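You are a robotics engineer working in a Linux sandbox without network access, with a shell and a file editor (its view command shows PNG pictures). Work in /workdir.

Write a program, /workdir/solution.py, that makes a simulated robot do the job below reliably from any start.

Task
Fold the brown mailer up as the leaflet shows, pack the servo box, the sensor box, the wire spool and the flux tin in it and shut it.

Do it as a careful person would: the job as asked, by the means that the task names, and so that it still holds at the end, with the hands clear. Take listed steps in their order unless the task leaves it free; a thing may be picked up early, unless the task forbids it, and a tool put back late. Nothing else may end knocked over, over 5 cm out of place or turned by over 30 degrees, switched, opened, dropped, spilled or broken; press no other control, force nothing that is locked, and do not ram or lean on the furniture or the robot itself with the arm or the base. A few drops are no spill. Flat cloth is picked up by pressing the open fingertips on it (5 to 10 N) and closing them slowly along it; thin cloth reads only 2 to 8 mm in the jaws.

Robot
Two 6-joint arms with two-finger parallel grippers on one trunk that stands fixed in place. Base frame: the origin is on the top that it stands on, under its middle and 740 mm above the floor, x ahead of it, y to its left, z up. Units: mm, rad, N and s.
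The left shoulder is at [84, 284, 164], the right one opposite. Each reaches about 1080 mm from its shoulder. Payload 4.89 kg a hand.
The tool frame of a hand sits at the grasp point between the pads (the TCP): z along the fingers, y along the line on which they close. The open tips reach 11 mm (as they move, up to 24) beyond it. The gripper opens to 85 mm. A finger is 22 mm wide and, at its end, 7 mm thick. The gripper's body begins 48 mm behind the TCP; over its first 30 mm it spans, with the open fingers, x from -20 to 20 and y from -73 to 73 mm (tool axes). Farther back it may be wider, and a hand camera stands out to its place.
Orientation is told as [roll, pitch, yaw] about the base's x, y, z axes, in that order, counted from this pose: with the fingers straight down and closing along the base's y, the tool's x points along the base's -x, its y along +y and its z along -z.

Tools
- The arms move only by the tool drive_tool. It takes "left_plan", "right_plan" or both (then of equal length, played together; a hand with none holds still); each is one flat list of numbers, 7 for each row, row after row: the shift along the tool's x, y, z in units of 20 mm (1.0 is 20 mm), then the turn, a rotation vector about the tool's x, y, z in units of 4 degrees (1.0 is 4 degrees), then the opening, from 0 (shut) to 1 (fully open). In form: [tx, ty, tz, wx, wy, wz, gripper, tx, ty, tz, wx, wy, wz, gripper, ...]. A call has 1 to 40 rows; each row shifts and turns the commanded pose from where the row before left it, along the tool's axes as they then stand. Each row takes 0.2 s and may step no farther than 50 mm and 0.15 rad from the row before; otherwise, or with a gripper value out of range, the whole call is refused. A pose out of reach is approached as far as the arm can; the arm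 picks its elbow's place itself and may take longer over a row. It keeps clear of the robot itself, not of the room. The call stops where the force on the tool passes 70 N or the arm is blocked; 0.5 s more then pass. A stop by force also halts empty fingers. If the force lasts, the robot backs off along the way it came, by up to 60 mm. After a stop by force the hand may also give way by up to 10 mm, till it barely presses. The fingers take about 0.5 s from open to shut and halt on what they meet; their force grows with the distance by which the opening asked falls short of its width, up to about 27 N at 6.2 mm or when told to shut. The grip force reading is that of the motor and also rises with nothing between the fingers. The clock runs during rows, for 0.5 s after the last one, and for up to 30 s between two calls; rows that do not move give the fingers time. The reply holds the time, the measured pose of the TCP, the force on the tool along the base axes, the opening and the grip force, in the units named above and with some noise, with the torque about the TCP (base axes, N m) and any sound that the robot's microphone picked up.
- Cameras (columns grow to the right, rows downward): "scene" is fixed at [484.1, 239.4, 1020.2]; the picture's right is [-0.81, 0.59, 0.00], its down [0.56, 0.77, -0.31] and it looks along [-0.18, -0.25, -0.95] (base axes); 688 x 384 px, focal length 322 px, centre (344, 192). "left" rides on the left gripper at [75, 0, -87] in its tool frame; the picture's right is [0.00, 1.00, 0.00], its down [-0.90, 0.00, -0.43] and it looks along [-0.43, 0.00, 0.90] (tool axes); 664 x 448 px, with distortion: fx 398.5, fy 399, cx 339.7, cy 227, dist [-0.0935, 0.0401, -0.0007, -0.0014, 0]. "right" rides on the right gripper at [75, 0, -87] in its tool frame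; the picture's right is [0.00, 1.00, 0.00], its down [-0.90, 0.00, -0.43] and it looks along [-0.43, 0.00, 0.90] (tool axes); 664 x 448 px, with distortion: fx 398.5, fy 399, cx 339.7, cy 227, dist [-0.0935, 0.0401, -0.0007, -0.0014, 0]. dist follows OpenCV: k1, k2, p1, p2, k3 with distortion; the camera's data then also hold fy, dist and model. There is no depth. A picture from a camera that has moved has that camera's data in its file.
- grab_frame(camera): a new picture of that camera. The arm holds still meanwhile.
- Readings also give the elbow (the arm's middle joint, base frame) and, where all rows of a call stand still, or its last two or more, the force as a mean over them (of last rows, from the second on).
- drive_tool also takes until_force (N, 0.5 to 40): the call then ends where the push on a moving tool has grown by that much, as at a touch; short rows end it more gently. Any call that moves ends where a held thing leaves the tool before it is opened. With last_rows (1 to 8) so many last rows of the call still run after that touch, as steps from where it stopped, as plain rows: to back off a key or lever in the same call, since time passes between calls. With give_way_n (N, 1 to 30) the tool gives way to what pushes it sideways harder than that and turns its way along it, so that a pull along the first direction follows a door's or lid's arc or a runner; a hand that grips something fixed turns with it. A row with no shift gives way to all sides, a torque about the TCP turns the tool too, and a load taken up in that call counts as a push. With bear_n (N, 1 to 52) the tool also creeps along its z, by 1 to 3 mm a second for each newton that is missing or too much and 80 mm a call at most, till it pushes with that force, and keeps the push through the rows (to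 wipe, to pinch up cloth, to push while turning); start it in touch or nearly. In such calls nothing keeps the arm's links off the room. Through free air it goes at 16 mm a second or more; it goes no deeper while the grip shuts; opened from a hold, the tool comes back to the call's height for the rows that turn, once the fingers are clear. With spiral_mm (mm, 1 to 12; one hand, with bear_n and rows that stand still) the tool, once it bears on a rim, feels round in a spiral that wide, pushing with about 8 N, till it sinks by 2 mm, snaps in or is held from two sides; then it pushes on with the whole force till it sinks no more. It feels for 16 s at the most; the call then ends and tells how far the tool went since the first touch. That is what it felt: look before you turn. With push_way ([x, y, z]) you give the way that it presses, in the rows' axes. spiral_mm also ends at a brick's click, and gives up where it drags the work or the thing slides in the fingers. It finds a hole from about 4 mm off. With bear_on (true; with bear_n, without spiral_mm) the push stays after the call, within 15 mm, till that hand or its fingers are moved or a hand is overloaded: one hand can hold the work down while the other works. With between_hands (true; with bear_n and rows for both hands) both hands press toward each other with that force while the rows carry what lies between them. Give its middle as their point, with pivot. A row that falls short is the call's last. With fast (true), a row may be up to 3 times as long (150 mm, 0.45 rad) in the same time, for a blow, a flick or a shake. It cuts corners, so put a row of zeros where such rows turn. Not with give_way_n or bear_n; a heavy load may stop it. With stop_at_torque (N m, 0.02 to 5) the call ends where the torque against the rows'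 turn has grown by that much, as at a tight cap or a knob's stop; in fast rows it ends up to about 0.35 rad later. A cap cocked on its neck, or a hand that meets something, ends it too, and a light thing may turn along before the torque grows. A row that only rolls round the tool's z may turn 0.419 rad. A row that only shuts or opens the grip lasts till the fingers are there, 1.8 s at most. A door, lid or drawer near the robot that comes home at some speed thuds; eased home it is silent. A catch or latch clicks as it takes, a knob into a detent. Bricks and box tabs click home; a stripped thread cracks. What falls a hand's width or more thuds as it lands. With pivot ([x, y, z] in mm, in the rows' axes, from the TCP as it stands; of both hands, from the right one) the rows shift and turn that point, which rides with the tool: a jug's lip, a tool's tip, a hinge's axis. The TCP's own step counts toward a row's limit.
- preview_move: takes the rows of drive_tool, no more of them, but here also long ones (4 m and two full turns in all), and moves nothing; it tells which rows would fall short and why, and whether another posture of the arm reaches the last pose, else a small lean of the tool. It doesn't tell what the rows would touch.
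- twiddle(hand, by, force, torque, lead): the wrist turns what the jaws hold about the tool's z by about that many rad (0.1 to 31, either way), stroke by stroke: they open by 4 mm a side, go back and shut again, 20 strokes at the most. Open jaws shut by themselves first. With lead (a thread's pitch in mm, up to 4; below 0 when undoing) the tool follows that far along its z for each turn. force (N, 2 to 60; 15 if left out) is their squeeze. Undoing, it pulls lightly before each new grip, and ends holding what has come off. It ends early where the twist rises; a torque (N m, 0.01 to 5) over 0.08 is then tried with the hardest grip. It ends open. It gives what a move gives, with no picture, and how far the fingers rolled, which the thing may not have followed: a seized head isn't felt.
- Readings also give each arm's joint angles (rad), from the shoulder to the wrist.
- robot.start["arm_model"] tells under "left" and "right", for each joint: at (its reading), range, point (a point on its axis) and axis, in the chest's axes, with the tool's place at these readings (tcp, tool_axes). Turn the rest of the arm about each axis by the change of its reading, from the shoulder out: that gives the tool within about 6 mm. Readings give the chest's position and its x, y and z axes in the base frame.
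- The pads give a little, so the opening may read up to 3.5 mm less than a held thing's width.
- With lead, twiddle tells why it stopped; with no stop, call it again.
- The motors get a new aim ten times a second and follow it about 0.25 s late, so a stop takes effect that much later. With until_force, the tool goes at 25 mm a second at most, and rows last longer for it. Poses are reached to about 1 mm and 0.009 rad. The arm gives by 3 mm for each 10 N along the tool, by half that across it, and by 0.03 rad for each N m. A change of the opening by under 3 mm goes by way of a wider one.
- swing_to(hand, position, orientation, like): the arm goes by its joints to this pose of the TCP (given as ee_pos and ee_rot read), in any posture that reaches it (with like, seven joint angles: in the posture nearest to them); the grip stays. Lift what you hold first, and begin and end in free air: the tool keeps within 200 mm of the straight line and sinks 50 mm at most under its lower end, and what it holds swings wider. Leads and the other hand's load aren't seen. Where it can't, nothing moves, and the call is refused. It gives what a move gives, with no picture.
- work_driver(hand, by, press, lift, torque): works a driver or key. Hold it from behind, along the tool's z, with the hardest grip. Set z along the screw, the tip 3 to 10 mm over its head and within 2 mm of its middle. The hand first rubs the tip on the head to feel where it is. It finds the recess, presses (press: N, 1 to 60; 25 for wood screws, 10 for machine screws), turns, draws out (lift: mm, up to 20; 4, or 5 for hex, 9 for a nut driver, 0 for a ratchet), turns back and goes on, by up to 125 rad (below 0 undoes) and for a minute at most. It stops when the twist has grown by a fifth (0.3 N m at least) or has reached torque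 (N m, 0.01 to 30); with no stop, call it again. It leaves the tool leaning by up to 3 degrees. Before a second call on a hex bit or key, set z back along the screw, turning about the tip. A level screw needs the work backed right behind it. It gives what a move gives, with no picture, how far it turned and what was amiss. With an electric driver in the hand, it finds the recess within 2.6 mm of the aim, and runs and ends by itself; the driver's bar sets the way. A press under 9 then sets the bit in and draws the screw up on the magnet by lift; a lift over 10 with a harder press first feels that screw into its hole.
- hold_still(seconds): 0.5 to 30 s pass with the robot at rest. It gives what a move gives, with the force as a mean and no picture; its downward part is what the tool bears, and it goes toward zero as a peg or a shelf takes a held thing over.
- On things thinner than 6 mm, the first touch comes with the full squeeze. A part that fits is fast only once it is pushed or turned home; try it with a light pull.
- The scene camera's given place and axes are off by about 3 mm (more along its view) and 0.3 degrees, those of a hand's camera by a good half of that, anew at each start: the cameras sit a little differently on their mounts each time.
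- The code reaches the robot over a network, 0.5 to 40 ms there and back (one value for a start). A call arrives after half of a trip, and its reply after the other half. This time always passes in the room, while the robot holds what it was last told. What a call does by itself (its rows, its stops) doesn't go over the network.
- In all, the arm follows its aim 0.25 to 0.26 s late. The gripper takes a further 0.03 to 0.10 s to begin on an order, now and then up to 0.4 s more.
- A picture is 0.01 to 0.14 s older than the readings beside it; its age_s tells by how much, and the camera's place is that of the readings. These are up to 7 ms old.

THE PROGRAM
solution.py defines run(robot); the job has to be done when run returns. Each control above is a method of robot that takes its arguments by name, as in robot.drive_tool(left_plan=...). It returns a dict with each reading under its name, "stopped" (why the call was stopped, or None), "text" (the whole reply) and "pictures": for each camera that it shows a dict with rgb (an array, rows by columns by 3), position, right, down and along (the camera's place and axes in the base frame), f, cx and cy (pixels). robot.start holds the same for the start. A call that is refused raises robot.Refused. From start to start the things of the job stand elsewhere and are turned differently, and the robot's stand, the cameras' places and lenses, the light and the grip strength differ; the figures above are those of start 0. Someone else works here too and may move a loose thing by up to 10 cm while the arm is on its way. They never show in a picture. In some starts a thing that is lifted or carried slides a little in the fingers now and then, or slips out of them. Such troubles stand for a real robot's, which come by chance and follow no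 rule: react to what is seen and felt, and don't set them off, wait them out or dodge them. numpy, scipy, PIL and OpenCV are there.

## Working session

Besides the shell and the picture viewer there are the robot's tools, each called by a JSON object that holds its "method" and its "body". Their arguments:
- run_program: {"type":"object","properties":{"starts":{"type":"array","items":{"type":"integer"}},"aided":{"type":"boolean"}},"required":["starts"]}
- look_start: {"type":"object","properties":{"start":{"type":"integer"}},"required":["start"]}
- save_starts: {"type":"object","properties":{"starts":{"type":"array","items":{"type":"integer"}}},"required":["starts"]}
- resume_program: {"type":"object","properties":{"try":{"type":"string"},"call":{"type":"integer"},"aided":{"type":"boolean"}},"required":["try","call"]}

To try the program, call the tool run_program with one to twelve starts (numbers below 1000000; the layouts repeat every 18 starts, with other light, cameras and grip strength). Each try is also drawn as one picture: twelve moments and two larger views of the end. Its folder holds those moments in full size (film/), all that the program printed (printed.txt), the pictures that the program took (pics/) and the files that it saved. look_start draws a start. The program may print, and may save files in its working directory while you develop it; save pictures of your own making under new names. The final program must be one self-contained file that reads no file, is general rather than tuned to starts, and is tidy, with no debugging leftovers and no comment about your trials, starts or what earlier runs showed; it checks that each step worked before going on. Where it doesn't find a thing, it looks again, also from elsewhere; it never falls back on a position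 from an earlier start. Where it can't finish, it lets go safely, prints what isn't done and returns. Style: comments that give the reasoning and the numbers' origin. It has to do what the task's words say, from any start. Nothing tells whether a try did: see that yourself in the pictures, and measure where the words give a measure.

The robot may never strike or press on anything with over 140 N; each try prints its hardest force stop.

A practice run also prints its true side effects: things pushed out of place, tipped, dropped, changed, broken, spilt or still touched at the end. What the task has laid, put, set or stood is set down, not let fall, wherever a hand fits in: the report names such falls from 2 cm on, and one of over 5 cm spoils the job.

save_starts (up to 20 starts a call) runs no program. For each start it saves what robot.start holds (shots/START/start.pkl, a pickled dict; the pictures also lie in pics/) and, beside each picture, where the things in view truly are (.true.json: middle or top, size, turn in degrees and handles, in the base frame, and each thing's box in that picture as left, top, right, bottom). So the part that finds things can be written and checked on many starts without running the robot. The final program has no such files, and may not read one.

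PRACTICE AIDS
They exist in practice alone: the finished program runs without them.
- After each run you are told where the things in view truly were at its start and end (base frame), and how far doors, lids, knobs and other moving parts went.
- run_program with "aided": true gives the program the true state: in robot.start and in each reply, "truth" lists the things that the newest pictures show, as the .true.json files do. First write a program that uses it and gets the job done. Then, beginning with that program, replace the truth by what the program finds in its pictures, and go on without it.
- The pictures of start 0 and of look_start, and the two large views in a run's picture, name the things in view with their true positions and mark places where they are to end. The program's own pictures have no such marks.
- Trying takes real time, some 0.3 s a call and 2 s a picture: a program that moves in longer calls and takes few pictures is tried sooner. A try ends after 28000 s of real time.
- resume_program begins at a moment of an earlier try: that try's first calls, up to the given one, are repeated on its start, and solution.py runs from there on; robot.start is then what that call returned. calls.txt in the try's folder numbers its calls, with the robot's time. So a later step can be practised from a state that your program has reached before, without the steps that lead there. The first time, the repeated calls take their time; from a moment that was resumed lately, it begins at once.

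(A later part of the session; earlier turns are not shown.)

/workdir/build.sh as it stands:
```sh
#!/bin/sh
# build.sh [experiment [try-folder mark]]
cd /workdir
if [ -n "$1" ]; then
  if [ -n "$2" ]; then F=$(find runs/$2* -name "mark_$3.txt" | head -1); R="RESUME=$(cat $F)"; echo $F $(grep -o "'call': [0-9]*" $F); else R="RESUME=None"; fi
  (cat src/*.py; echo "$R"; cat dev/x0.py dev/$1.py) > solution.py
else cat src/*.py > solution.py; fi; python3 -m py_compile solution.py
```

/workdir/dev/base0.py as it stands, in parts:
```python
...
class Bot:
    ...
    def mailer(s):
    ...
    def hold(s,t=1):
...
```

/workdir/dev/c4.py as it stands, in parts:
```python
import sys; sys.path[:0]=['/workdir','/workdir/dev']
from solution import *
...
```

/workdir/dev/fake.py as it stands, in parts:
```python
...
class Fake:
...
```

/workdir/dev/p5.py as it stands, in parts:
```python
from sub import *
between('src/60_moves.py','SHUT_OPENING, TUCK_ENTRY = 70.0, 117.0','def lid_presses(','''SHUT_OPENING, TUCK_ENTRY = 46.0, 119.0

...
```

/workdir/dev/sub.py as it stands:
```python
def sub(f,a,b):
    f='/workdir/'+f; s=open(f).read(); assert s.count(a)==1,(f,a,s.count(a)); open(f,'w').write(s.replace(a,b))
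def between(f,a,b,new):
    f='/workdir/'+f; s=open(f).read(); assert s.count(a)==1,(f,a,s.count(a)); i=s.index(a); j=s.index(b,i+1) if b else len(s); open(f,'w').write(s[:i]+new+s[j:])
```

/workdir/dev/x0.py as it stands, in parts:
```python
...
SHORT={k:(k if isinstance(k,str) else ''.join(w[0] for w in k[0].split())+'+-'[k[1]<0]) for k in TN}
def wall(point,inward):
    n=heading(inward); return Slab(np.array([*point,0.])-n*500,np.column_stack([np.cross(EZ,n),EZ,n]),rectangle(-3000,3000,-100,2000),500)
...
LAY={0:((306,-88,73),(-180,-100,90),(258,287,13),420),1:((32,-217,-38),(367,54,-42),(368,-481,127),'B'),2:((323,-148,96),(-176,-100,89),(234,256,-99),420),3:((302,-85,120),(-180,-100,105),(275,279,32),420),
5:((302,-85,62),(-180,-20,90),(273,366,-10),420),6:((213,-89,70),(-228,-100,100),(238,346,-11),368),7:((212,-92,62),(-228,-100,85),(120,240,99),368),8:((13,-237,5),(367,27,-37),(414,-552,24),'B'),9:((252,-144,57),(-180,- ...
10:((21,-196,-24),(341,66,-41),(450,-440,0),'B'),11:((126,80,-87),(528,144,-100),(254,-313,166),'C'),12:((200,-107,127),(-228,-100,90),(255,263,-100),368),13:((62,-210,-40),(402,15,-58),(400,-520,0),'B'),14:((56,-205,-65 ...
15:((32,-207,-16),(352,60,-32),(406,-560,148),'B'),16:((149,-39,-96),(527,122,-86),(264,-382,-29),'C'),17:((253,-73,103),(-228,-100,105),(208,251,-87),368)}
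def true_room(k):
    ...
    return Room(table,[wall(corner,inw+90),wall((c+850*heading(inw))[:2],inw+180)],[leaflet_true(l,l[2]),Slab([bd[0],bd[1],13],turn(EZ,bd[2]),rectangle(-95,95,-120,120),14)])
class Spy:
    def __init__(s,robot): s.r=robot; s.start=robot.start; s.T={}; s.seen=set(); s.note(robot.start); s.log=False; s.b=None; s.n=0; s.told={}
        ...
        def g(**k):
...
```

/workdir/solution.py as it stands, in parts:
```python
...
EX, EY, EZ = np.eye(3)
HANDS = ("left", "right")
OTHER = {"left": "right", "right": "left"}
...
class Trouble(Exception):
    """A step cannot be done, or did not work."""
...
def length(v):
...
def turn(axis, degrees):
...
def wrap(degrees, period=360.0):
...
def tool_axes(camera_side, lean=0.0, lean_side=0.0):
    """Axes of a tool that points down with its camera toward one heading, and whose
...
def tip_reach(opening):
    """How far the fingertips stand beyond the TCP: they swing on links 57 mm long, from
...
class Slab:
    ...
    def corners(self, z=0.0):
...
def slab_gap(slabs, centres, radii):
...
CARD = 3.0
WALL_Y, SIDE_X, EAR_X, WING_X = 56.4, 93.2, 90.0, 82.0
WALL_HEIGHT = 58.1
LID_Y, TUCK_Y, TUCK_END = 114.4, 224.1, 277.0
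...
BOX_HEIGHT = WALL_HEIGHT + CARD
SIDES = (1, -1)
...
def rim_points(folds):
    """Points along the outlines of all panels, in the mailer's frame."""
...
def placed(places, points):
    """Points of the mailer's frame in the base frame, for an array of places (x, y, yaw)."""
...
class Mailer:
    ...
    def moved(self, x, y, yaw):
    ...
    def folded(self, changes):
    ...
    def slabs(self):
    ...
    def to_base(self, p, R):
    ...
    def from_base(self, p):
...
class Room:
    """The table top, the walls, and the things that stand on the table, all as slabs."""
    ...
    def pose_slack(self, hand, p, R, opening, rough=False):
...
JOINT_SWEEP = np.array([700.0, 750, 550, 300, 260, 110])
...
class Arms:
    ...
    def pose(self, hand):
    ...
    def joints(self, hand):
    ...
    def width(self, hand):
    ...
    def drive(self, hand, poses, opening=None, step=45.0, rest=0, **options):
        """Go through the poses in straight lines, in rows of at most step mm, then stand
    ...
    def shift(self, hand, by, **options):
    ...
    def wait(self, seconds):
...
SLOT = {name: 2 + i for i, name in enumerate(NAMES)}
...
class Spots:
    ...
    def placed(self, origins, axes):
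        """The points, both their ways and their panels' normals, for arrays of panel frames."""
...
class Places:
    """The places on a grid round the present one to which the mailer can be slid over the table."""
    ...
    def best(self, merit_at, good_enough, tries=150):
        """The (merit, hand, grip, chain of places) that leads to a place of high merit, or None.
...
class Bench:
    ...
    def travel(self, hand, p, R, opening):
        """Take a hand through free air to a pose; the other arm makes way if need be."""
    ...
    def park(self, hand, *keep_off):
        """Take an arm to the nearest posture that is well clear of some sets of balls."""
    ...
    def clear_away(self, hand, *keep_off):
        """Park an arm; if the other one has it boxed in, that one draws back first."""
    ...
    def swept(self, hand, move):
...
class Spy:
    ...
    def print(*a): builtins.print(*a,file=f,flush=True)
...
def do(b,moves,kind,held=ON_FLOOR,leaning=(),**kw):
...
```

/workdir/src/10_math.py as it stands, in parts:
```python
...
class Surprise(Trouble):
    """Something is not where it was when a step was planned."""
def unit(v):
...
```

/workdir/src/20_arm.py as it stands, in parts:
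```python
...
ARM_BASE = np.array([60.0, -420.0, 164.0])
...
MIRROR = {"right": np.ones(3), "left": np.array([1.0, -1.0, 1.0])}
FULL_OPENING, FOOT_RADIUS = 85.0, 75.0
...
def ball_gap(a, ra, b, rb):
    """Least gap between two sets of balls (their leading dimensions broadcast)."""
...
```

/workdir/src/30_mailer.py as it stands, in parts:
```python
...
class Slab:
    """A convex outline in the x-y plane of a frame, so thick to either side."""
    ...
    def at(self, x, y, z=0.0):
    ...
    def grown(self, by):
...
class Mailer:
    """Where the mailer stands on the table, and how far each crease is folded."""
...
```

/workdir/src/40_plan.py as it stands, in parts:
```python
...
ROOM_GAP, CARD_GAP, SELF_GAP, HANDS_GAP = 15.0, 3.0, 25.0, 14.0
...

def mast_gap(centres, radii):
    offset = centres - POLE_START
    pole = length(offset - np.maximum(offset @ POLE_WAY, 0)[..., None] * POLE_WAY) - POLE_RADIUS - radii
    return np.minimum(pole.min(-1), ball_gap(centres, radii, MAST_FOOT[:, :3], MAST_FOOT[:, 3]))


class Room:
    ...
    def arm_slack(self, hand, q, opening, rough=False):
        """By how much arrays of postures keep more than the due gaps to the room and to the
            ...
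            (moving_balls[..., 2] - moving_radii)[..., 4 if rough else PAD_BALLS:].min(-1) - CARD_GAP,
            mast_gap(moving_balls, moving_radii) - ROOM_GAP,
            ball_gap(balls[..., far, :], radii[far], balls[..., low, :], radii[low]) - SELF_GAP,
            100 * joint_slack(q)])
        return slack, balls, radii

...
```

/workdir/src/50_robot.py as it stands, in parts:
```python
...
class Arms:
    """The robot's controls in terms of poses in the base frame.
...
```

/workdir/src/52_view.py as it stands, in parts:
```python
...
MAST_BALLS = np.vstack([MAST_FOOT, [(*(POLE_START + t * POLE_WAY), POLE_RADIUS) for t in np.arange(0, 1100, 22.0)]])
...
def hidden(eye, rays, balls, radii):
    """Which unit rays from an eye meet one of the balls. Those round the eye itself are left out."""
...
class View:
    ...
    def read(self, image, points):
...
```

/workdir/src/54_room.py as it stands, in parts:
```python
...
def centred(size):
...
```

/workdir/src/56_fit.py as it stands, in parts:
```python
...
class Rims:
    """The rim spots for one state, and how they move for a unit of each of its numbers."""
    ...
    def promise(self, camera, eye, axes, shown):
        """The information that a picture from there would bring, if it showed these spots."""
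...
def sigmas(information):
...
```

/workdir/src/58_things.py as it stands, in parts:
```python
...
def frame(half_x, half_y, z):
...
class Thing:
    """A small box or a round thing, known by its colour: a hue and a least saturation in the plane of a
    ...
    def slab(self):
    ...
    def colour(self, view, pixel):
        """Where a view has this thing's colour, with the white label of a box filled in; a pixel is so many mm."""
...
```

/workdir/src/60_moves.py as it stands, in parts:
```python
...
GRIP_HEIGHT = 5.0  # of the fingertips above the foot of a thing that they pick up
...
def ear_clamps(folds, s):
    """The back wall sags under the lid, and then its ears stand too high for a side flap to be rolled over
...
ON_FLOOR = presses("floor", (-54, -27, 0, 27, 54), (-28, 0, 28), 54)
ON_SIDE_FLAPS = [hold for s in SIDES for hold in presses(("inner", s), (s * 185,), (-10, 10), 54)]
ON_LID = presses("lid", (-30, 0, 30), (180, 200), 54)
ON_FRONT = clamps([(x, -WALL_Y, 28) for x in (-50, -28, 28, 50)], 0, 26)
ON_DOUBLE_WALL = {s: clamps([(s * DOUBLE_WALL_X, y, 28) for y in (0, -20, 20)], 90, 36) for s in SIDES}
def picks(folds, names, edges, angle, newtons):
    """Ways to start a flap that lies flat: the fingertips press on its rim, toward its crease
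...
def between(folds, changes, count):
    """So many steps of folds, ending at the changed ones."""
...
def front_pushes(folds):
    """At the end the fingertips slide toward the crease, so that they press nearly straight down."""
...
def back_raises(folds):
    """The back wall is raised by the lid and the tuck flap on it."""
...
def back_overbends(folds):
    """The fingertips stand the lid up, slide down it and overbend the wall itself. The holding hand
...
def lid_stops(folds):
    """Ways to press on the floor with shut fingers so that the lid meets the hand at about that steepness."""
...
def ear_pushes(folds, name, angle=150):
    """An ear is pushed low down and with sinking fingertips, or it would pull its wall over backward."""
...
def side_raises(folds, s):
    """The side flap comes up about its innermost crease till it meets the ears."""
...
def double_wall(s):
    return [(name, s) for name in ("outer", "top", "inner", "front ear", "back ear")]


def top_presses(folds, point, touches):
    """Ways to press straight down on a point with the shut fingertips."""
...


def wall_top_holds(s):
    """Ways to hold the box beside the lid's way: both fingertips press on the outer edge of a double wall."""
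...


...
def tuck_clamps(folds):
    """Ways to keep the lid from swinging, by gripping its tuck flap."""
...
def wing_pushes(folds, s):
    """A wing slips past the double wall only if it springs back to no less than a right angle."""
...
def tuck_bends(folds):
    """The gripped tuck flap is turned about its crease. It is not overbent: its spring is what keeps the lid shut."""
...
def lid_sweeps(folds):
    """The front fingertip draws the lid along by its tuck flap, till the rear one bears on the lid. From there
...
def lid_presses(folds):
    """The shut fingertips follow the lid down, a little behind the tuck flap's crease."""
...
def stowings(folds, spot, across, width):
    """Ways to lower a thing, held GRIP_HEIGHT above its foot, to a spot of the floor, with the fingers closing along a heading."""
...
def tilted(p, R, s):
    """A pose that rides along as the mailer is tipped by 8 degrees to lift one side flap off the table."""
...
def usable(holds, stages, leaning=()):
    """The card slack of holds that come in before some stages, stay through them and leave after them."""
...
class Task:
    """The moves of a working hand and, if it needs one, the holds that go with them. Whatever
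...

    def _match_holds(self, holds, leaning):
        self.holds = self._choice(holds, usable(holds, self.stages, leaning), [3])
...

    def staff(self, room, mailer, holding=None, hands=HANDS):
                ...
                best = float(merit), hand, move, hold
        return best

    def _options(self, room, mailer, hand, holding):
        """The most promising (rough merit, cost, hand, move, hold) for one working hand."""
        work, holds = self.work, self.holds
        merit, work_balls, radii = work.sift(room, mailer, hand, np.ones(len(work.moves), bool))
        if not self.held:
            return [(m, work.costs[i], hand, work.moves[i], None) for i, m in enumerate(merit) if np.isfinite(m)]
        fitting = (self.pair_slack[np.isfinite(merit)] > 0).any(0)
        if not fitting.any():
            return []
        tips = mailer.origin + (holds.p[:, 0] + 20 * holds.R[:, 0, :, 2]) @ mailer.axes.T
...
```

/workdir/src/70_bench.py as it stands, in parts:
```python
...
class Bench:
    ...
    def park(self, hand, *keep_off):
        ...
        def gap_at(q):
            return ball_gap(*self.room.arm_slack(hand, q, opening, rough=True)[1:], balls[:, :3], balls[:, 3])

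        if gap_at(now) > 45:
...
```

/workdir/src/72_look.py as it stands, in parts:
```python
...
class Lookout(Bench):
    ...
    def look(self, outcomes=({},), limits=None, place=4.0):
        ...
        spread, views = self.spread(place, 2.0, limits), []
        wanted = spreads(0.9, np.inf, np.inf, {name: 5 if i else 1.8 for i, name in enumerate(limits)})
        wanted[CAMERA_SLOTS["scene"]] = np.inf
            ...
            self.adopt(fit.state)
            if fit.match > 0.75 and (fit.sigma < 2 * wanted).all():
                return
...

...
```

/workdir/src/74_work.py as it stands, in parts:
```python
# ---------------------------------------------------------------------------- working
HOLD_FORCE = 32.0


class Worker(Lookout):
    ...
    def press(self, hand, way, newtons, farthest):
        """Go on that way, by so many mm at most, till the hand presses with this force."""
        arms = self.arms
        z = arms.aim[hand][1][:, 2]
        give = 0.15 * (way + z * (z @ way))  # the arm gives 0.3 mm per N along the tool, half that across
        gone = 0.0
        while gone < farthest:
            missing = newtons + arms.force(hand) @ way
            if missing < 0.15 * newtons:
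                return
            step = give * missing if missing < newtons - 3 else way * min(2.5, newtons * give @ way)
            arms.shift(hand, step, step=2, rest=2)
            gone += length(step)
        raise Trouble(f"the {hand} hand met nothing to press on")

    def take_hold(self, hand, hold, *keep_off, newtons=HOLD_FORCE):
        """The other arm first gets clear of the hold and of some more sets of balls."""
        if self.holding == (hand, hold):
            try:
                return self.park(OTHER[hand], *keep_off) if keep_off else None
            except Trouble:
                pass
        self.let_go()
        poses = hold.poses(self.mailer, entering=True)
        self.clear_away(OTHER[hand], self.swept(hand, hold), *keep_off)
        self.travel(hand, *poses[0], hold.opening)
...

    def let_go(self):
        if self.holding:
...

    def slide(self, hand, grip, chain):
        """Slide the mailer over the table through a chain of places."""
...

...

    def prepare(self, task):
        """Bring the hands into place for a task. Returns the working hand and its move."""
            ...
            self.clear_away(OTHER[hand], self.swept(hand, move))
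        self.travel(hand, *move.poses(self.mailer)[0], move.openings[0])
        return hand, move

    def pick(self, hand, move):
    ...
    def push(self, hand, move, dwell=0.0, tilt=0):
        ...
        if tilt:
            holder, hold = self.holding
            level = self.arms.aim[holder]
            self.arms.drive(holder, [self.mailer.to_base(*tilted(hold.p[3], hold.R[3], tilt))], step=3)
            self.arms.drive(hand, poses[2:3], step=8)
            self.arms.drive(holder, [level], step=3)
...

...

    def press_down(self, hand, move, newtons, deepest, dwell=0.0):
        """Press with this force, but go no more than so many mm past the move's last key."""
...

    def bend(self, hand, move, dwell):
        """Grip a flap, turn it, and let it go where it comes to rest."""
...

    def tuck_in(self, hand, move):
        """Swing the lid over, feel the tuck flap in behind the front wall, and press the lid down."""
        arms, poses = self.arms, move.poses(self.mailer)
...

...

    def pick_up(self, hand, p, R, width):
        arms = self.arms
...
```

```bash
cd /workdir && python3 - <<'E'
import sys; sys.path.insert(0,'/workdir/dev')
from sub import *
f='src/74_work.py'
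sub(f,"HOLD_FORCE = 32.0\n","""HOLD_FORCE, DRAG_FORCE = 32.0, 7.0
DRAG_SHARE, DRAG_STROKE = 0.75, 100.0  # the card follows the fingertips by only this share of their way
DRAG_GRIPS = [hold for hold in ON_FLOOR + ON_LID if hold.cost < 1.5 and abs(hold.p[3, 0] + 18 * hold.R[3, 0, 2]) < 5]
""")
between(f,"        poses = hold.poses(self.mailer, entering=True)\n        self.clear_away","    def let_go",'''        arms = self.arms
        self.clear_away(OTHER[hand], self.swept(hand, hold), *keep_off)
        self.travel(hand, *hold.poses(self.mailer, entering=True)[0], hold.opening)
        self.glance(hand)
        poses = hold.poses(self.mailer, entering=True)
        arms.drive(hand, poses[1:3], step=25, rest=1)
        arms.drive(hand, poses[3:], step=5, rest=2)
        self.holding = hand, hold
        if not hold.clamps:
            return self.press(hand, -EZ, newtons, 22)
        arms.drive(hand, [], 0, rest=4)
        if not 1.0 < arms.width(hand) < 14:
            raise Trouble("the fingers missed the card")
        if hold.entry[0] is not hold.p:
            arms.drive(hand, hold.poses(self.mailer)[3:], step=2)
            self.press(hand, -EZ, 7, 6)
            self.mailer = self.mailer.folded({"back": 90.0})

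''')
between(f,"    def slide(self, hand, grip, chain):","    def prepare",'''    def retreat(self):
        """After a step that went wrong, each hand leaves the card along its fingers, the holding one last."""
        arms, card = self.arms, list(self.mailer.slabs().values())
        for hand in HANDS:
            p, R = arms.aim[hand]
            if not (self.holding and self.holding[0] == hand) and min(slab_gap(card, *arms.balls(hand)), p[2] - 50) < 20:
                with contextlib.suppress(Trouble):
                    if not arms.opening[hand] and arms.width(hand) > 1 and not arms.carrying:
                        arms.drive(hand, [], arms.width(hand) + 14, rest=3)
                    arms.drive(hand, [(p + 3 * EZ - 15 * R[:, 2], R)], step=4)
                    arms.drive(hand, [(p + 10 * EZ - 80 * R[:, 2], R)], step=15)
        with contextlib.suppress(Trouble):
            self.let_go()

    def in_mailer(self, hand):
        """A hand's aim in the mailer's frame."""
        p, R = self.arms.aim[hand]
        return self.mailer.from_base(p), self.mailer.axes.T @ R

    def slide(self, hand, grip, chain):
        """Slide the mailer over the table through a chain of places, or drag it a stroke along that."""
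        if not grip.clamps:
            chain = chain[np.r_[0, np.cumsum(length(np.diff(chain[:, :2], axis=0)))] < DRAG_STROKE]
            chain = chain[0] + (chain - chain[0]) / DRAG_SHARE
            p, axes = placed(chain, grip.p[[1, 3]])
            chain = chain[:max(np.cumprod(self.room.pose_slack(hand, p, axes[:, None] @ grip.R[[1, 3]], grip.opening)[0].min(1) > -4).sum(), 2)]
        p, axes = placed(chain, grip.p)
        R, rims = axes @ grip.R[3], placed(chain, rim_points(self.mailer.folds))[0]
        passed = self.room.pose_slack(hand, np.vstack([p[:, 3], p[-1]]), np.vstack([R, R[[-1] * 4]]), grip.opening)[2:]
        self.take_hold(hand, grip, passed, (rims, np.full(rims.shape[1], 10.0)), newtons=DRAG_FORCE)
        p, R = self.in_mailer(hand)
        p, R = placed(chain, p[None])[0][:, 0], axes @ R
        if grip.clamps:
            self.arms.drive(hand, zip(p + EZ, R), step=18)
            self.arms.drive(hand, [(p[-1], R[-1])], rest=1)
            self.mailer = self.mailer.moved(*chain[-1])
        else:
            self.arms.drive(hand, zip(p, R), step=2.5, rest=2)
            self.mailer = self.mailer.moved(*chain[0] + DRAG_SHARE * (chain[-1] - chain[0]))
            self.let_go()
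            self.look(place=12.0)

    def make_room(self, task, hands=HANDS):
        """Slide the mailer to where the hands are less cramped at a task. Returns whether there was such a place."""
        folds = self.mailer.folds
        if folds["front"] > 70:
            walls = [ON_FRONT] + [ON_DOUBLE_WALL[s] for s in SIDES if latched(folds, s)]
            grips = [hold for holds in walls for hold in holds if self.holding and hold is self.holding[1]
                     or hold.cost < 0.7 and (abs(hold.p[3, 0]) < 40 or abs(hold.p[3, 1]) < 10)]
        else:
            grips = [grip for grip in DRAG_GRIPS if grip.p[3, 1] < LID_Y or folds["back"] < 5]
        grips = [grip for grip, slack in zip(grips, usable(grips, [folds])) if slack > 0]

        def merit_at(place):
            return (task.staff(self.room, self.mailer.moved(*place), None, hands) or [-np.inf])[0]

        found = grips and Places(self.room, self.mailer, grips, self.holding).best(merit_at, task.ideal - 3)
        if not found or found[0] < merit_at(self.mailer.place) + 1:
            return False
        self.slide(*found[1:])
        return True

''')
sub(f,'''        self.travel(hand, *move.poses(self.mailer)[0], move.openings[0])
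        return hand, move''','''        self.travel(hand, *move.poses(self.mailer)[0], move.openings[0])
        self.glance(hand)
        return hand, move''')
sub(f,'''            holder, hold = self.holding
            level = self.arms.aim[holder]
            self.arms.drive(holder, [self.mailer.to_base(*tilted(hold.p[3], hold.R[3], tilt))], step=3)
''','''            holder = self.holding[0]
            level = self.arms.aim[holder]
            self.arms.drive(holder, [self.mailer.to_base(*tilted(*self.in_mailer(holder), tilt))], step=3)
''')
between(f,"    def press_down(","    def bend(","")
between(f,"    def pick_up(",None,'''    def best_grasp(self, thing, hand):
        """The best (merit, position, axes, opening) at which a hand can take a thing from above, or None."""
        cameras = range(0, 360, 20) if thing.round else thing.place[2] + np.array([90, -90])
        R = np.array([[tool_axes(camera)] * 3 for camera in cameras])
        p = np.r_[thing.place[:2], thing.foot + GRIP_HEIGHT + tip_reach(thing.width)]
        near = [other.slab() for other in self.things if other is not thing and other.place is not None]
        near += [slab for slab in self.mailer.slabs().values() if slab.corners()[:, 2].max() > CARD]
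        options = []
        for spare in (20, 9):
            slack, q, balls, radii = Room(self.room.table, self.room.walls, [self.leaflet]).pose_slack(
                hand, p + np.outer([0, 45, 100], EZ) + np.zeros((len(R), 1, 1)), R, thing.width + spare)
            merits = (comfort(slack.min(1) + 4) + comfort(3 * (slab_gap(near, balls, radii).min(1) + 3)) + spare / 10
                      - length((q[:, 2] - self.arms.joints(hand)) * JOINT_SWEEP) / 600)
            options += [(merit, p, axes[0], thing.width + spare) for merit, axes in zip(merits, R) if np.isfinite(merit)]
        return max(options, key=lambda option: option[0], default=None)

    def pick_up(self, hand, thing):
        """The thing is sought once more from just above it."""
        arms = self.arms
        for _ in range(3):
            grasp, was = self.best_grasp(thing, hand), thing.place
            if grasp is None:
                raise Surprise(f"the {thing.name} is out of this hand's reach")
            _, p, R, opening = grasp
            self.clear_away(OTHER[hand], self.room.pose_slack(hand, p + np.outer([0, 100], EZ), np.array([R, R]), opening)[2:])
            self.travel(hand, p + 100 * EZ, R, opening)
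            if not self.note_things(self.view(hand), [thing]):
                raise Surprise(f"the {thing.name} is gone")
            if length((thing.place - was)[:2]) < 8 and abs(wrap(thing.place[2] - was[2], 180)) < 10:
                break
        p, R = np.r_[thing.place[:2], p[2]], turn(EZ, wrap(thing.place[2] - was[2], 180)) @ R
        arms.drive(hand, [(p + 30 * EZ, R)], step=25)
        if arms.drive(hand, [(p, R)], step=5, rest=1, until_force=8):
            raise Surprise(f"a finger came down on the {thing.name}")
        arms.drive(hand, [], 0, rest=4)
        arms.carrying = abs(arms.width(hand) - thing.width) < 4
        if not arms.carrying:
            raise Surprise(f"the fingers missed the {thing.name}")
        arms.drive(hand, [(p + 10 * EZ, R)], step=5)
        arms.drive(hand, [(p + 70 * EZ, R)], step=20)

    def check_load(self, hand, thing):
        if abs(self.arms.width(hand) - thing.width) > 4:
            self.arms.carrying = False
            raise Surprise(f"the {thing.name} slipped out")

    def stow(self, hand, move, thing):
        """Lower a thing till it stands on the floor, and let go of it."""
        arms = self.arms
        self.travel(hand, *move.poses(self.mailer)[0], 0)
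        self.check_load(hand, thing)
        view = self.glance(hand)
        poses = [(p - thing.slide_in(view, *arms.pose(hand)) * R[:, 0], R) for p, R in move.poses(self.mailer)]
        arms.drive(hand, poses[1:2], step=20)
        if not arms.drive(hand, poses[2:3], step=5, until_force=4):
            arms.shift(hand, -12 * EZ, step=2, until_force=3)
        if arms.pose(hand)[0][2] > poses[3][0][2] + 12:
            raise Surprise(f"something is in the way of the {thing.name}")
        arms.carrying = False
        arms.drive(hand, [], move.opening, rest=3)
        thing.place, thing.foot = np.r_[self.mailer.origin[:2] + self.mailer.axes[:2, :2] @ thing.spot, self.mailer.yaw], CARD
        arms.shift(hand, 10 * EZ, step=5)
        arms.drive(hand, poses[:1], step=20, rest=2)
        self.note_things(self.view(hand), [thing])

''')
sub('src/58_things.py','''        return best


''','''        return best

    def slide_in(self, view, p, R):
        """How far this thing lies off the middle of the upright fingers that hold it, along the tool's x."""
        image, slides = self.colour(view, 0.3), np.arange(-14, 14.1, 0.5)
        marks = p - (tip_reach(self.width) + GRIP_HEIGHT) * EZ + self.marks @ np.array([R[:, 1], R[:, 0], EZ])
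        scores = self.scores(view, cv2.GaussianBlur(image, (0, 0), 3), marks + slides[:, None, None] * R[:, 0])
        return slides[np.argmax(scores - 0.005 * np.abs(slides))]


''')
between('src/60_moves.py','def top_presses','def wall_top_holds','')
E
cat > src/80_job.py <<'E'

# ---------------------------------------------------------------------------- the job
STARTED = 11.0  # a flap that stands this steep lets the fingertips in under its rim
MOST_TRIES = 5


class Step:
    """A piece of folding: its task, the Worker's method that carries it out, and what Lookout.look is to expect after it."""

    def __init__(self, name, make_task, action, outcomes, limits):
        self.name, self.make_task, self.action, self.outcomes, self.limits = name, make_task, action, outcomes, limits

    @functools.cached_property
    def task(self):
        return self.make_task()


def side_name(s):
    return "right" if s > 0 else "left"


class Job(Worker):
    """Each stage of the leaflet lists the steps that the pictures show to be still open; they are done till none is left."""

    def __init__(self, robot):
        super().__init__(robot)
        self.tries, self.clicked = collections.Counter(), {s: False for s in SIDES}

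    def short(self, name, angle, good, enough):
        """Whether a step is due. After two tries, less will do."""
        return angle < (good if self.tries[name] < 2 else enough)

    def pushes(self, dwell, tilt=0):
        return functools.partial(self.push, dwell=dwell, tilt=tilt)

    def wall_steps(self, F):
        """Flat card cannot be gripped, so each wall is first started by its outermost rim."""
        def ears(wall, value):
            return {(wall + " ear", s): value for s in SIDES}

        if F["front"] < STARTED:
            yield Step("start the front wall", lambda: Task(picks(F, ["front"], [(x, -WALL_Y - WALL_HEIGHT) for x in (-55, -32, 32, 55)],
                                                                  50, 15), ON_FLOOR), self.pick, [{"front": 22}], {"front": (0, 60)})
        elif self.short("fold the front wall", F["front"], 83, 76):
            yield Step("fold the front wall", lambda: Task(front_pushes(F), ON_FLOOR), self.pushes(10),
                       [{"front": 87, **ears("front", -10)}, {}], {"front": (0, 105), **ears("front", (-35, 10))})
        if F["back"] < 28 and F["back"] + F["lid"] + F["tuck"] < STARTED:
            yield Step("start the tuck flap", lambda: Task(picks(F, ["tuck"], [(x, TUCK_END) for x in (-30, 0, 30)], 55, 15), ON_LID),
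                       self.pick, [{"tuck": 23}], {"tuck": (0, 60)})
        elif F["back"] < 28:
            yield Step("raise the back wall", lambda: Task(back_raises(F), ON_FLOOR + ON_SIDE_FLAPS), self.pushes(2),
                       [{"back": 47}, {}], {"back": (0, 75), "lid": (-10, 25), "tuck": (0, 50)})
        elif self.short("fold the back wall", F["back"], 70, 62):
            yield Step("fold the back wall", lambda: Task(back_overbends(F), lid_stops(F), ("lid", "tuck")), self.pushes(10),
                       [{"back": 80, "lid": -29, **ears("back", -7)}, {}],
                       {"back": (30, 100), "lid": (-50, 20), "tuck": (0, 50), **ears("back", (-35, 10))})

    def ear_steps(self, F):
        for s, wall in itertools.product(SIDES, ("back", "front")):
            ear, name = (wall + " ear", s), f"fold the {side_name(s)} {wall} ear"
            if self.short(name, F[ear], 79, 70):
                yield Step(name, lambda ear=ear: Task(ear_pushes(F, ear), ON_FRONT), self.pushes(10), [{ear: 87}, {}],
                           {ear: (-25, 115), wall: (F[wall] - 14, F[wall] + 6)})

    def side_steps(self, F):
        """One side is finished before the other is begun, for its double wall is what keeps the box square."""
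        for s in sorted(SIDES, key=lambda s: -F["outer", s]):
            outer, top, inner = double_wall(s)[:3]
            name, caught = f"roll the {side_name(s)} side in", latched(F, -s)
            if latched(F, s) and (self.clicked[s] or self.tries[name] >= 3):
                continue
            if F[outer] < 25 and F[top] < 25:
                yield Step(f"raise the {side_name(s)} side", lambda s=s: Task(side_raises(F, s), ON_DOUBLE_WALL[-s] if caught else ON_FRONT, tilt=s),
                           self.pushes(3, s), [{outer: 47}, {}], {outer: (0, 90)})
            else:
                moves = (side_rolls if F[top] + F[inner] < 50 else side_rerolls)({**F, "back": 90}, s)
                holds = (ON_DOUBLE_WALL[-s],) if caught else (ear_clamps(F, -s), [("back ear", -s)])
                yield Step(name, lambda moves=moves, holds=holds: Task(moves, *holds), functools.partial(self.latch, s=s),
                           [{**{panel: 90 for panel in double_wall(s)}, "back": 89}, {outer: 51, top: 53, inner: 64}, {}],
                           {outer: (20, 95), top: (0, 100), inner: (0, 110), "back": (65, 95)})
            if F[outer] > 25:
                return

    def latch(self, hand, move, s):
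        """The tabs click as they drop into their slots."""
        clicks = self.arms.clicks
        self.roll(hand, move)
        self.clicked[s] = self.arms.clicks > clicks
        self.let_go()

    def wing_steps(self, F):
        for s in SIDES:
            wing, name = ("wing", s), f"fold the {side_name(s)} wing"
            if F["lid"] < 30 and self.short(name, F[wing], 87, 82):
                yield Step(name, lambda s=s: Task(wing_pushes(F, s), tuck_clamps(F), ["tuck"]), self.pushes(10),
                           [{wing: 93}, {}], {wing: (-10, 130)})

    def lid_steps(self, F):
        holds = wall_top_holds(1) + wall_top_holds(-1), double_wall(1) + double_wall(-1)
        shut = [{"lid": 90, "tuck": 90}, {"lid": 55, "tuck": 70}, {}], {"lid": (-40, 95), "tuck": (20, 130)}
        if F["lid"] < 30 and self.short("bend the tuck flap", F["tuck"], 45, 35):
            yield Step("bend the tuck flap", lambda: Task(tuck_bends(F), *holds), functools.partial(self.bend, dwell=8),
                       [{"tuck": 58}, {}], {"tuck": (10, 110), "lid": (F["lid"] - 14, F["lid"] + 25)})
        elif F["lid"] < 72:
            yield Step("tuck the lid in", lambda: Task(lid_sweeps(F), *holds), self.tuck_in, *shut)
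        elif self.short("press the lid down", F["lid"], 87.5, 85):
            yield Step("press the lid down", lambda: Task(lid_presses(F)), self.press_shut, *shut)

    def next_step(self, steps, slides):
        """The first step that the hands can do in comfort; failing that, the mailer is slid, and None is returned.
        The more often that was done already, the less comfort is asked for."""
        merits = []
        for step in steps:
            merits.append((step.task.staff(self.room, self.mailer, self.holding) or [-np.inf])[0] - step.task.ideal)
            if merits[-1] > -(7 if self.mailer.folds["front"] > 70 else 12) - 4 * slides:
                return step
        if slides < 8 and any(self.make_room(step.task) for step in steps):
            return None
        if not np.nanmax(merits + [-np.inf]) > -np.inf:
            raise Trouble(f"the hands find no way to {steps[0].name}")
        return steps[np.nanargmax(merits)]

    def fold(self, stage):
        slides = mishaps = 0
        while steps := list(stage(self.mailer.folds)):
            if self.tries[steps[0].name] >= MOST_TRIES:
                raise Trouble(f"{MOST_TRIES} tries to {steps[0].name} failed")
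            begun = None
            try:
                step = self.next_step([step for step in steps if self.tries[step.name] < MOST_TRIES], slides)
                slides = 0 if step else slides + 1
                if step:
                    hand, move = self.prepare(step.task)
                    print(step.name)
                    begun, self.tries[step.name] = step, self.tries[step.name] + 1
                    step.action(hand, move)
                    self.look(step.outcomes, step.limits)
                    mishaps = 0
            except Trouble as trouble:
                mishaps += 1
                if mishaps > MOST_TRIES:
                    raise
                print(f"({trouble})")
                self.retreat()
                self.look(*((begun.outcomes[::-1], begun.limits) if begun else ()), place=8.0)

    def in_place(self, thing, tolerance):
        if thing.place is None:
            return False
        off = self.mailer.from_base(np.r_[thing.place[:2], 0])[:2] - thing.spot
        askew = 0 if thing.round else wrap(thing.place[2] - self.mailer.yaw, 180)
        return length(off) + abs(askew) / 3 < tolerance

    def fetch(self, thing):
        """Bring one thing into the box."""
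        task = Task(stowings(self.mailer.folds, thing.spot, 90 if thing.round else 0, thing.width))
        grasps = {hand: self.best_grasp(thing, hand) for hand in HANDS}
        hands = [hand for hand in HANDS if grasps[hand]]
        if not hands:
            raise Trouble(f"no hand gets at the {thing.name}")

        def ways():
            staffings = [task.staff(self.room, self.mailer, None, [hand]) for hand in hands]
            return sorted(filter(None, staffings), key=lambda way: -way[0] - grasps[way[1]][0])

        if thing.foot != CARD and (not ways() or ways()[0][0] < task.ideal - 7):
            self.make_room(task, hands)
        self.let_go()
        if not ways():
            raise Trouble("no hand gets into the box")
        _, hand, move, _ = ways()[0]
        self.clear_away(OTHER[hand], self.swept(hand, move))
        self.pick_up(hand, thing)
        self.stow(hand, move, thing)

    def put_back(self, thing):
        """Set a thing that is still in a hand down where it was taken from."""
        arms = self.arms
        for hand in HANDS:
            if arms.carrying and not arms.opening[hand] and arms.width(hand) > 10:
                grasp = self.best_grasp(thing, hand)
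                if grasp is None:
                    raise Trouble(f"the {thing.name} cannot be put back")
                _, p, R, opening = grasp
                self.travel(hand, p + 70 * EZ, R, 0)
                arms.drive(hand, [(p - 5 * EZ, R)], step=4, until_force=3)
                arms.carrying = False
                arms.drive(hand, [], opening, rest=3)
                arms.drive(hand, [(p + 100 * EZ, R)], step=15)
        arms.carrying = False

    def pack(self, thing):
        print(f"pack the {thing.name}")
        for attempt in range(2 * MOST_TRIES):
            try:
                if thing.place is None:
                    self.search(thing)
                self.fetch(thing)
            except Trouble as trouble:
                print(f"({trouble})")
                self.retreat()
                self.put_back(thing)
                self.look(place=6.0)
                self.search(thing)
            thing.packed = self.in_place(thing, 7 + 2 * attempt)
            if thing.packed:
                return
        raise Trouble(f"the {thing.name} does not get to its place")

    def stand_clear(self):
        self.let_go()
        for hand in HANDS:
            with contextlib.suppress(Trouble):
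                self.park(hand, (self.mailer.origin[None] + BOX_HEIGHT / 2 * EZ, np.array([110.0])))

    def work(self):
        self.survey()
        for stage in (self.wall_steps, self.ear_steps, self.side_steps):
            self.fold(stage)
        for thing in self.things:
            self.pack(thing)
        self.fold(self.wing_steps)
        self.fold(self.lid_steps)
        # The lid has to stay shut with the hands off it.
        self.stand_clear()
        self.arms.wait(5)
        self.look(limits={"lid": (30, 95)})
        self.fold(self.lid_steps)
        self.stand_clear()


def run(robot):
    job = Job(robot)
    try:
        job.work()
        print("The mailer is folded, packed and shut.")
    except (Trouble, robot.Refused) as trouble:
        print(f"Not finished: {trouble}.")
        print("Not packed:", ", ".join(thing.name for thing in job.things if not thing.packed) or "nothing")
        print("The mailer is not known to be shut.")
        with contextlib.suppress(Trouble, robot.Refused):
            if job.mailer:
                job.retreat()
E
./build.sh && wc -l solution.py
```

```text
2615 solution.py
```

```bash
cd /workdir && cat > dev/dry2.py <<'E'
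# kinematic dry run of the whole job: perception is stubbed with the expected outcome
import sys,time,os,pickle,json; sys.path[:0]=['/workdir','/workdir/dev']
import numpy as np, types
S=types.ModuleType('solution'); sys.modules['solution']=S
exec(compile(''.join(open('/workdir/src/'+f).read() for f in sorted(os.listdir('/workdir/src'))),'/tmp/dry_src.py','exec'),S.__dict__)
x0=open('/workdir/dev/x0.py').read(); exec(x0[x0.index('def wall('):x0.index('class Spy')],S.__dict__)
import fake
np.set_printoptions(precision=1,suppress=True,linewidth=200)
start=int(sys.argv[1]); robot=fake.Fake(S,start); T={t['name']:t for t in robot.start['truth']}; robot.l['text']=''; robot.start['text']=''
def hs(seconds): robot.l=dict(robot.l,time=robot.l['time']+seconds); return robot.l
robot.hold_still=hs
L,W,J=S.Lookout,S.Worker,S.Job; t0=time.process_time(); pics=[0]
class V:
    def without(s,p): return s
def view(b,camera,picture=None):
    v=V(); v.camera=camera; pics[0]+=1
    if camera!='scene':
        p,R=b.arms.aim[camera]; v.eye=p+R@S.CAMERA_PLACE; v.axes=S.CAMERA_AXES@R.T; B=[b.arms.balls(h) for h in S.HANDS]; v.B=np.vstack([B[0][0],B[1][0],S.MAST_BALLS[:,:3]]),np.r_[B[0][1],B[1][1],S.MAST_BALLS[:,3]]
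    return v
L.view=view
def refined(views,state,expected,spread,reaches=0):
    I=np.diag(spread**-2.); r=S.Rims(state)
    for v in views:
        rays=S.unit(r.points-v.eye); I=I+r.promise(v.camera,v.eye,v.axes,(abs(rays@v.axes[:2].T)<(rays@v.axes[2])[:,None]*S.CAMERA_FIELD).all(1)&~S.hidden(v.eye,rays,*v.B))
    return S.Fit(state,I,S.sigmas(I),1.)
S.refined=refined
def judge(b,views,guesses,limits,spread):
    f=refined(views,guesses[0],0,spread)
    if VERB: print('     view',len(views),views[-1].camera,f.sigma[:3],[round(f.sigma[S.SLOT[n]],1) for n in limits])
    return f
L.judge=judge; VERB=len(sys.argv)>2
def find_room(b,views,margin):
    k=start%18; r=S.true_room(k); b.leaflet=r.things[0]; bd=S.LAY[k][2]; b.board=S.Slab([*bd[:2],4],S.turn(S.EZ,bd[2]),S.centred(S.BOARD),4)
    b.room=S.Room(r.table,r.walls,[r.things[0].grown(margin),r.things[1].grown(margin/4)]); b.mailer=S.Mailer(*S.LAY[k][0]); return True
L.find_room=find_room
def note(b,view,things=None,enough=0):
    for i,t in enumerate(b.things):
        if t.place is None:
            t.place=np.r_[T[t.name]['centre'][:2],T[t.name]['yaw']] if t.name in T else np.r_[b.board.at(*[(50,60),(-50,60),(50,-60),(-50,-60)][i])[:2],0]
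    return things or b.things
L.note_things=note; S.Thing.slide_in=lambda *a:0
W.press=lambda *a,**k:None
S.Arms.force=lambda s,h:np.zeros(3)
want=[3.]; wd=S.Arms.width
S.Arms.width=lambda s,h:wd(s,h) or want[0]
pk=J.pack
def pack(b,t):
    pk(b,t); want[0]=3.; print('   t=%.0f cpu=%.0f'%(b.arms.reply['time'],time.process_time()-t0))
J.pack=pack
pu=W.pick_up
def pick_up(b,h,t): want[0]=t.width; pu(b,h,t)
W.pick_up=pick_up
def pick(b,h,m): b.arms.drive(h,m.poses(b.mailer)[1:],step=10)
W.pick=pick
la=J.latch
def latch(b,h,m,s): la(b,h,m,s); b.clicked[s]=True
J.latch=latch
sl=W.slide
def slide(b,h,g,c): print('   slide',h,'clamp' if g.clamps else 'drag',c[0],c[-1],len(c)); sl(b,h,g,c)
W.slide=slide
pr=W.prepare
def prepare(b,task):
    st=task.staff(b.room,b.mailer,b.holding); print('   t=%.0f cpu=%.0f'%(b.arms.reply['time'],time.process_time()-t0),st and '%.1f/%.1f %s'%(st[0],task.ideal,st[1]),end=' '); return pr(b,task)
W.prepare=prepare
S.run(robot); print('END t=%.0f cpu=%.0f pics=%d'%(robot.l['time'],time.process_time()-t0,pics[0]))
E
export OMP_NUM_THREADS=1 OPENBLAS_NUM_THREADS=1; cat src/*.py > /tmp/dry_src.py; timeout 550 python3 dev/dry2.py 2 v
```

```text
     view 1 left [0.8 1.1 0.3] []
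     view 1 left [0.6 0.9 0.2] []
     view 1 left [0.7 1.1 0.3] []
     view 1 right [0.7 1.  0.2] []
     view 1 right [0.9 0.9 0.2] []
     view 1 right [0.7 1.1 0.3] []
   t=46 cpu=23 0.0/0.0 left      view 1 right [1.1 1.3 0.4] []
     view 1 left [1.  1.6 0.4] []
start the front wall
     view 1 left [1.3 1.4 0.4] [np.float64(2.1)]
   t=66 cpu=24 2.5/0.0 left      view 1 left [1.  1.7 0.5] []
fold the front wall
     view 1 left [0.7 1.1 0.3] [np.float64(2.0), np.float64(2.9), np.float64(4.0)]
   t=99 cpu=24 -2.0/-0.8 right      view 1 left [1.  1.6 0.4] []
     view 1 right [1.4 1.8 0.5] []
start the tuck flap
     view 1 right [0.6 1.3 0.3] [np.float64(5.0)]
     view 2 right [0.5 1.  0.2] [np.float64(3.9)]
     view 3 right [0.5 0.9 0.2] [np.float64(3.4)]
   slide left clamp [ 323. -148.   96.] [ 323. -204.  366.] 7
     view 1 left [1.3 1.5 0.5] []
   t=143 cpu=31 -1.4/0.0 left      view 1 right [1.4 0.7 0.4] []
     view 1 left [1.8 1.7 0.5] []
raise the back wall
     view 1 left [0.9 0.8 0.2] [np.float64(1.4), np.float64(2.3), np.float64(2.9)]
   t=181 cpu=33 -1.4/-0.4 left      view 1 right [1.1 0.6 0.3] []
     view 1 left [1.1 0.9 0.3] []
fold the back wall
     view 1 left [1.  0.8 0.2] [np.float64(1.5), np.float64(2.7), np.float64(2.9), np.float64(2.6), np.float64(2.6)]
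   t=226 cpu=34 -1.5/-1.5 left      view 1 right [2.4 0.9 0.3] []
     view 1 left [1.4 1.2 0.5] []
fold the right back ear
     view 1 left [0.9 0.8 0.2] [np.float64(3.6), np.float64(1.1)]
     view 2 left [0.6 0.4 0.1] [np.float64(2.8), np.float64(0.8)]
   t=270 cpu=35 -2.7/-1.8 left      view 1 left [2.2 1.1 0.4] []
fold the right front ear
     view 1 left [0.9 0.7 0.2] [np.float64(3.7), np.float64(1.5)]
     view 2 left [0.7 0.6 0.2] [np.float64(2.7), np.float64(1.1)]
   slide right clamp [ 323. -204.    6.] [ 295. -176.  201.] 14
   t=304 cpu=38 -1.5/-1.5 left      view 1 right [1.  0.8 0.3] []
     view 1 left [2.2 1.2 0.5] []
fold the left back ear
     view 1 left [0.8 0.9 0.3] [np.float64(3.6), np.float64(1.1)]
   t=343 cpu=39 0.7/-1.8 left      view 1 left [1.  0.8 0.4] []
fold the left front ear
     view 1 left [0.9 1.  0.3] [np.float64(3.1), np.float64(2.0)]
   t=371 cpu=40 2.0/-0.5 left      view 1 left [2.  1.1 0.4] []
raise the left side
     view 1 left [0.8 0.7 0.3] [np.float64(1.7)]
   t=402 cpu=41 -7.1/-4.4 left      view 1 right [0.9 1.2 0.5] []
     view 1 left [0.8 0.7 0.4] []
roll the left side in
     view 1 left [0.8 0.7 0.3] [np.float64(1.0), np.float64(8.7), np.float64(8.7), np.float64(1.0)]
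   slide left clamp [ 295. -176. -159.] [295.  48. -24.] 10
     view 1 left [0.6 0.9 0.3] []
   t=474 cpu=47 0.0/0.0 left      view 1 right [0.6 0.6 0.4] []
     view 1 left [1.8 2.1 0.7] []
raise the right side
     view 1 left [0.7 0.6 0.3] [np.float64(1.7)]
   t=508 cpu=48 -4.0/-3.4 left      view 1 right [0.6 0.7 0.4] []
     view 1 left [1.  0.9 0.6] []
roll the right side in
     view 1 left [0.7 0.7 0.3] [np.float64(1.0), np.float64(8.7), np.float64(8.6), np.float64(1.2)]
pack the servo box
(the left arm cannot make way)
     view 1 left [0.6 0.7 0.3] []
(the left arm cannot make way)
     view 1 left [0.6 0.7 0.3] []
(the left arm cannot make way)
     view 1 left [0.6 0.7 0.3] []
(the left arm cannot make way)
     view 1 left [0.6 0.7 0.3] []
(the left arm cannot make way)
     view 1 left [0.6 0.7 0.3] []
(the left arm cannot make way)
     view 1 left [0.6 0.7 0.3] []
(the left arm cannot make way)
     view 1 left [0.6 0.7 0.3] []
(the left arm cannot make way)
     view 1 left [0.6 0.7 0.3] []
(the left arm cannot make way)
     view 1 left [0.6 0.7 0.3] []
(the left arm cannot make way)
     view 1 left [0.6 0.7 0.3] []
Not finished: the servo box does not get to its place.
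Not packed: servo box, sensor box, wire spool, flux tin
The mailer is not known to be shut.
END t=602 cpu=57 pics=73
```

```bash
cd /workdir && python3 - <<'E'
import sys; sys.path.insert(0,'/workdir/dev')
from sub import *
sub('src/40_plan.py','''            mast_gap(moving_balls, moving_radii) - ROOM_GAP,
''','''            mast_gap(moving_balls, moving_radii) - ROOM_GAP,
            ball_gap(moving_balls, moving_radii, SHOULDER[:, :3] * MIRROR[OTHER[hand]], SHOULDER[:, 3]) - SELF_GAP,
''')
sub('src/40_plan.py','''

def mast_gap''','''# The part of an arm that cannot make way for the other one.
SHOULDER = np.array([(*ARM_BASE[:2], 40, FOOT_RADIUS), (*ARM_BASE, 95)])


def mast_gap''')
sub('src/70_bench.py','''            return ball_gap(*self.room.arm_slack(hand, q, opening, rough=True)[1:], balls[:, :3], balls[:, 3])
''','''            own, radii = self.room.arm_slack(hand, q, opening, rough=True)[1:]
            moving = length(own - ARM_BASE * MIRROR[hand] * [1, 1, 0.5]) > 125
            return ball_gap(own[moving], radii[moving], balls[:, :3], balls[:, 3])
''')
sub('src/72_look.py',"{name: 5 if i else 1.8 for i, name in enumerate(limits)}","{name: 5 if i else 2 for i, name in enumerate(limits)}")
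sub('src/72_look.py',"(fit.sigma < 2 * wanted).all()","(fit.sigma < 2.6 * wanted).all()")
sub('src/60_moves.py','''    def _match_holds(self''','''    def shake(self, rng, by):
        """Blur the costs, so that a way that has failed is not chosen over and over."""
        for choice in filter(None, (self.work, self.holds)):
            choice.costs = choice.costs + rng.uniform(-by, by, len(choice.costs))

    def _match_holds(self''')
f='src/80_job.py'
sub(f,"def next_step(self, steps, slides):","def next_step(self, steps, slides, mishaps):")
sub(f,'''        for step in steps:
            merits.append(''','''        if mishaps == 3 and not slides and self.make_room(steps[0].task, elsewhere=True):
            return None
        for step in steps:
            step.task.shake(self.rng, 2 * max(mishaps, self.tries[step.name] - 1))
            merits.append(''')
sub(f,"< MOST_TRIES], slides)","< MOST_TRIES], slides, mishaps)")
sub(f,"        self.tries, self.clicked = collections.Counter(), {s: False for s in SIDES}","        self.tries, self.clicked, self.rng = collections.Counter(), {s: False for s in SIDES}, np.random.default_rng(2)")
sub(f,"def fetch(self, thing):","def fetch(self, thing, mishaps):")
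sub(f,"self.fetch(thing)","self.fetch(thing, attempt)")
sub(f,"key=lambda way: -way[0] - grasps[way[1]][0])","key=lambda way: whims[way[1]] - way[0] - grasps[way[1]][0])")
sub(f,'''        if not hands:
''','''        whims = {hand: self.rng.uniform(0, 5 * mishaps) for hand in hands}
        if not hands:
''')
f='src/74_work.py'
sub(f,"def make_room(self, task, hands=HANDS):","def make_room(self, task, hands=HANDS, elsewhere=False):")
sub(f,'''        def merit_at(place):
''','''        def merit_at(place):
            if elsewhere and length((place - self.mailer.place) * SWEEP) < 80:
                return -np.inf
''')
E
export OMP_NUM_THREADS=1 OPENBLAS_NUM_THREADS=1; cat src/*.py > /tmp/dry_src.py; timeout 550 python3 -m cProfile -o /tmp/prof dev/dry2.py 2 | tail -32; python3 -c "
import pstats; pstats.Stats('/tmp/prof').sort_stats('cumtime').print_stats(45)" | cut -c1-150 | tail -50
```

```text
   t=46 cpu=32 0.0/0.0 left start the front wall
   t=66 cpu=34 2.5/0.0 left fold the front wall
   t=99 cpu=35 -2.0/-0.8 right start the tuck flap
   slide left clamp [ 323. -148.   96.] [ 267. -428.  261.] 14
   t=155 cpu=44 0.0/0.0 right raise the back wall
(the hands find no way to fold the back wall)
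(the hands find no way to fold the back wall)
(the hands find no way to fold the back wall)
(the hands find no way to fold the back wall)
(the hands find no way to fold the back wall)
Not finished: the hands find no way to fold the back wall.
Not packed: servo box, sensor box, wire spool, flux tin
The mailer is not known to be shut.
END t=208 cpu=57 pics=30
   List reduced from 2641 to 45 due to restriction <45>

   ncalls  tottime  percall  cumtime  percall filename:lineno(function)
    432/1    0.013    0.000   58.919   58.919 {built-in method builtins.exec}
        1    0.001    0.001   58.919   58.919 dev/dry2.py:1(<module>)
        1    0.001    0.001   56.918   56.918 /tmp/dry_src.py:2620(run)
        1    0.000    0.000   56.905   56.905 /tmp/dry_src.py:2604(work)
       19    0.064    0.003   35.331    1.860 /tmp/dry_src.py:1895(view_from_best)
       31    0.001    0.000   32.934    1.062 /tmp/dry_src.py:1802(path_to)
       35    0.688    0.020   32.780    0.937 /tmp/dry_src.py:410(find_path)
        1    0.000    0.000   31.675   31.675 /tmp/dry_src.py:1955(survey)
        3    0.000    0.000   27.917    9.306 /tmp/dry_src.py:1927(view_points)
     3660    0.219    0.000   27.631    0.008 /tmp/dry_src.py:417(clear)
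     3776    0.408    0.000   27.557    0.007 /tmp/dry_src.py:1792(slack_of)
        1    0.004    0.004   25.230   25.230 /tmp/dry_src.py:2510(fold)
    16861    0.812    0.000   17.560    0.001 /tmp/dry_src.py:237(slab_gap)
     5818    1.371    0.000   17.414    0.003 /tmp/dry_src.py:376(arm_slack)
    93544   11.912    0.000   16.579    0.000 /tmp/dry_src.py:226(distance)
       11    0.001    0.000   15.990    1.454 /tmp/dry_src.py:2493(next_step)
       11    0.000    0.000   10.520    0.956 /tmp/dry_src.py:2397(task)
    23236    4.974    0.000    7.919    0.000 /tmp/dry_src.py:190(ball_gap)
       16    0.002    0.000    7.479    0.467 /tmp/dry_src.py:1931(view_mailer)
        6    0.006    0.001    7.469    1.245 /tmp/dry_src.py:2438(<lambda>)
        8    0.001    0.000    5.081    0.635 /tmp/dry_src.py:2185(make_room)
       11    0.036    0.003    5.006    0.455 /tmp/dry_src.py:1598(__init__)
        4    0.000    0.000    4.779    1.195 dev/dry2.py:62(prepare)
9328/9131    0.014    0.000    4.737    0.001 {built-in method builtins.any}
       14    0.000    0.000    4.716    0.337 /tmp/dry_src.py:2504(<genexpr>)
        4    0.000    0.000    4.575    1.144 /tmp/dry_src.py:2207(prepare)
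     7087    1.600    0.000    4.372    0.001 /tmp/dry_src.py:127(forward_kinematics)
        9    0.001    0.000    4.354    0.484 /tmp/dry_src.py:2016(look)
        8    0.144    0.018    4.263    0.533 /tmp/dry_src.py:1709(__init__)
     1014    0.296    0.000    4.038    0.004 /tmp/dry_src.py:284(fold_up)
        8    0.001    0.000    3.933    0.492 /tmp/dry_src.py:1809(travel)
        1    0.001    0.001    3.735    3.735 /tmp/dry_src.py:1974(calibrate)
     6332    1.347    0.000    3.707    0.001 /tmp/dry_src.py:348(mast_gap)
   275814    3.343    0.000    3.343    0.000 {method 'reshape' of 'numpy.ndarray' objects}
        6    0.001    0.000    3.215    0.536 /tmp/dry_src.py:1346(back_overbends)
    17254    0.707    0.000    3.206    0.000 /tmp/dry_src.py:206(__init__)
   288000    3.109    0.000    3.109    0.000 {method 'reduce' of 'numpy.ufunc' objects}
        5    0.000    0.000    3.097    0.619 /tmp/dry_src.py:2107(take_hold)
     1004    0.028    0.000    2.927    0.003 /tmp/dry_src.py:1936(doubt)
        9    0.241    0.027    2.843    0.316 /tmp/dry_src.py:1269(sweeps)
      226    0.204    0.001    2.213    0.010 /tmp/dry_src.py:297(rim_points)
```

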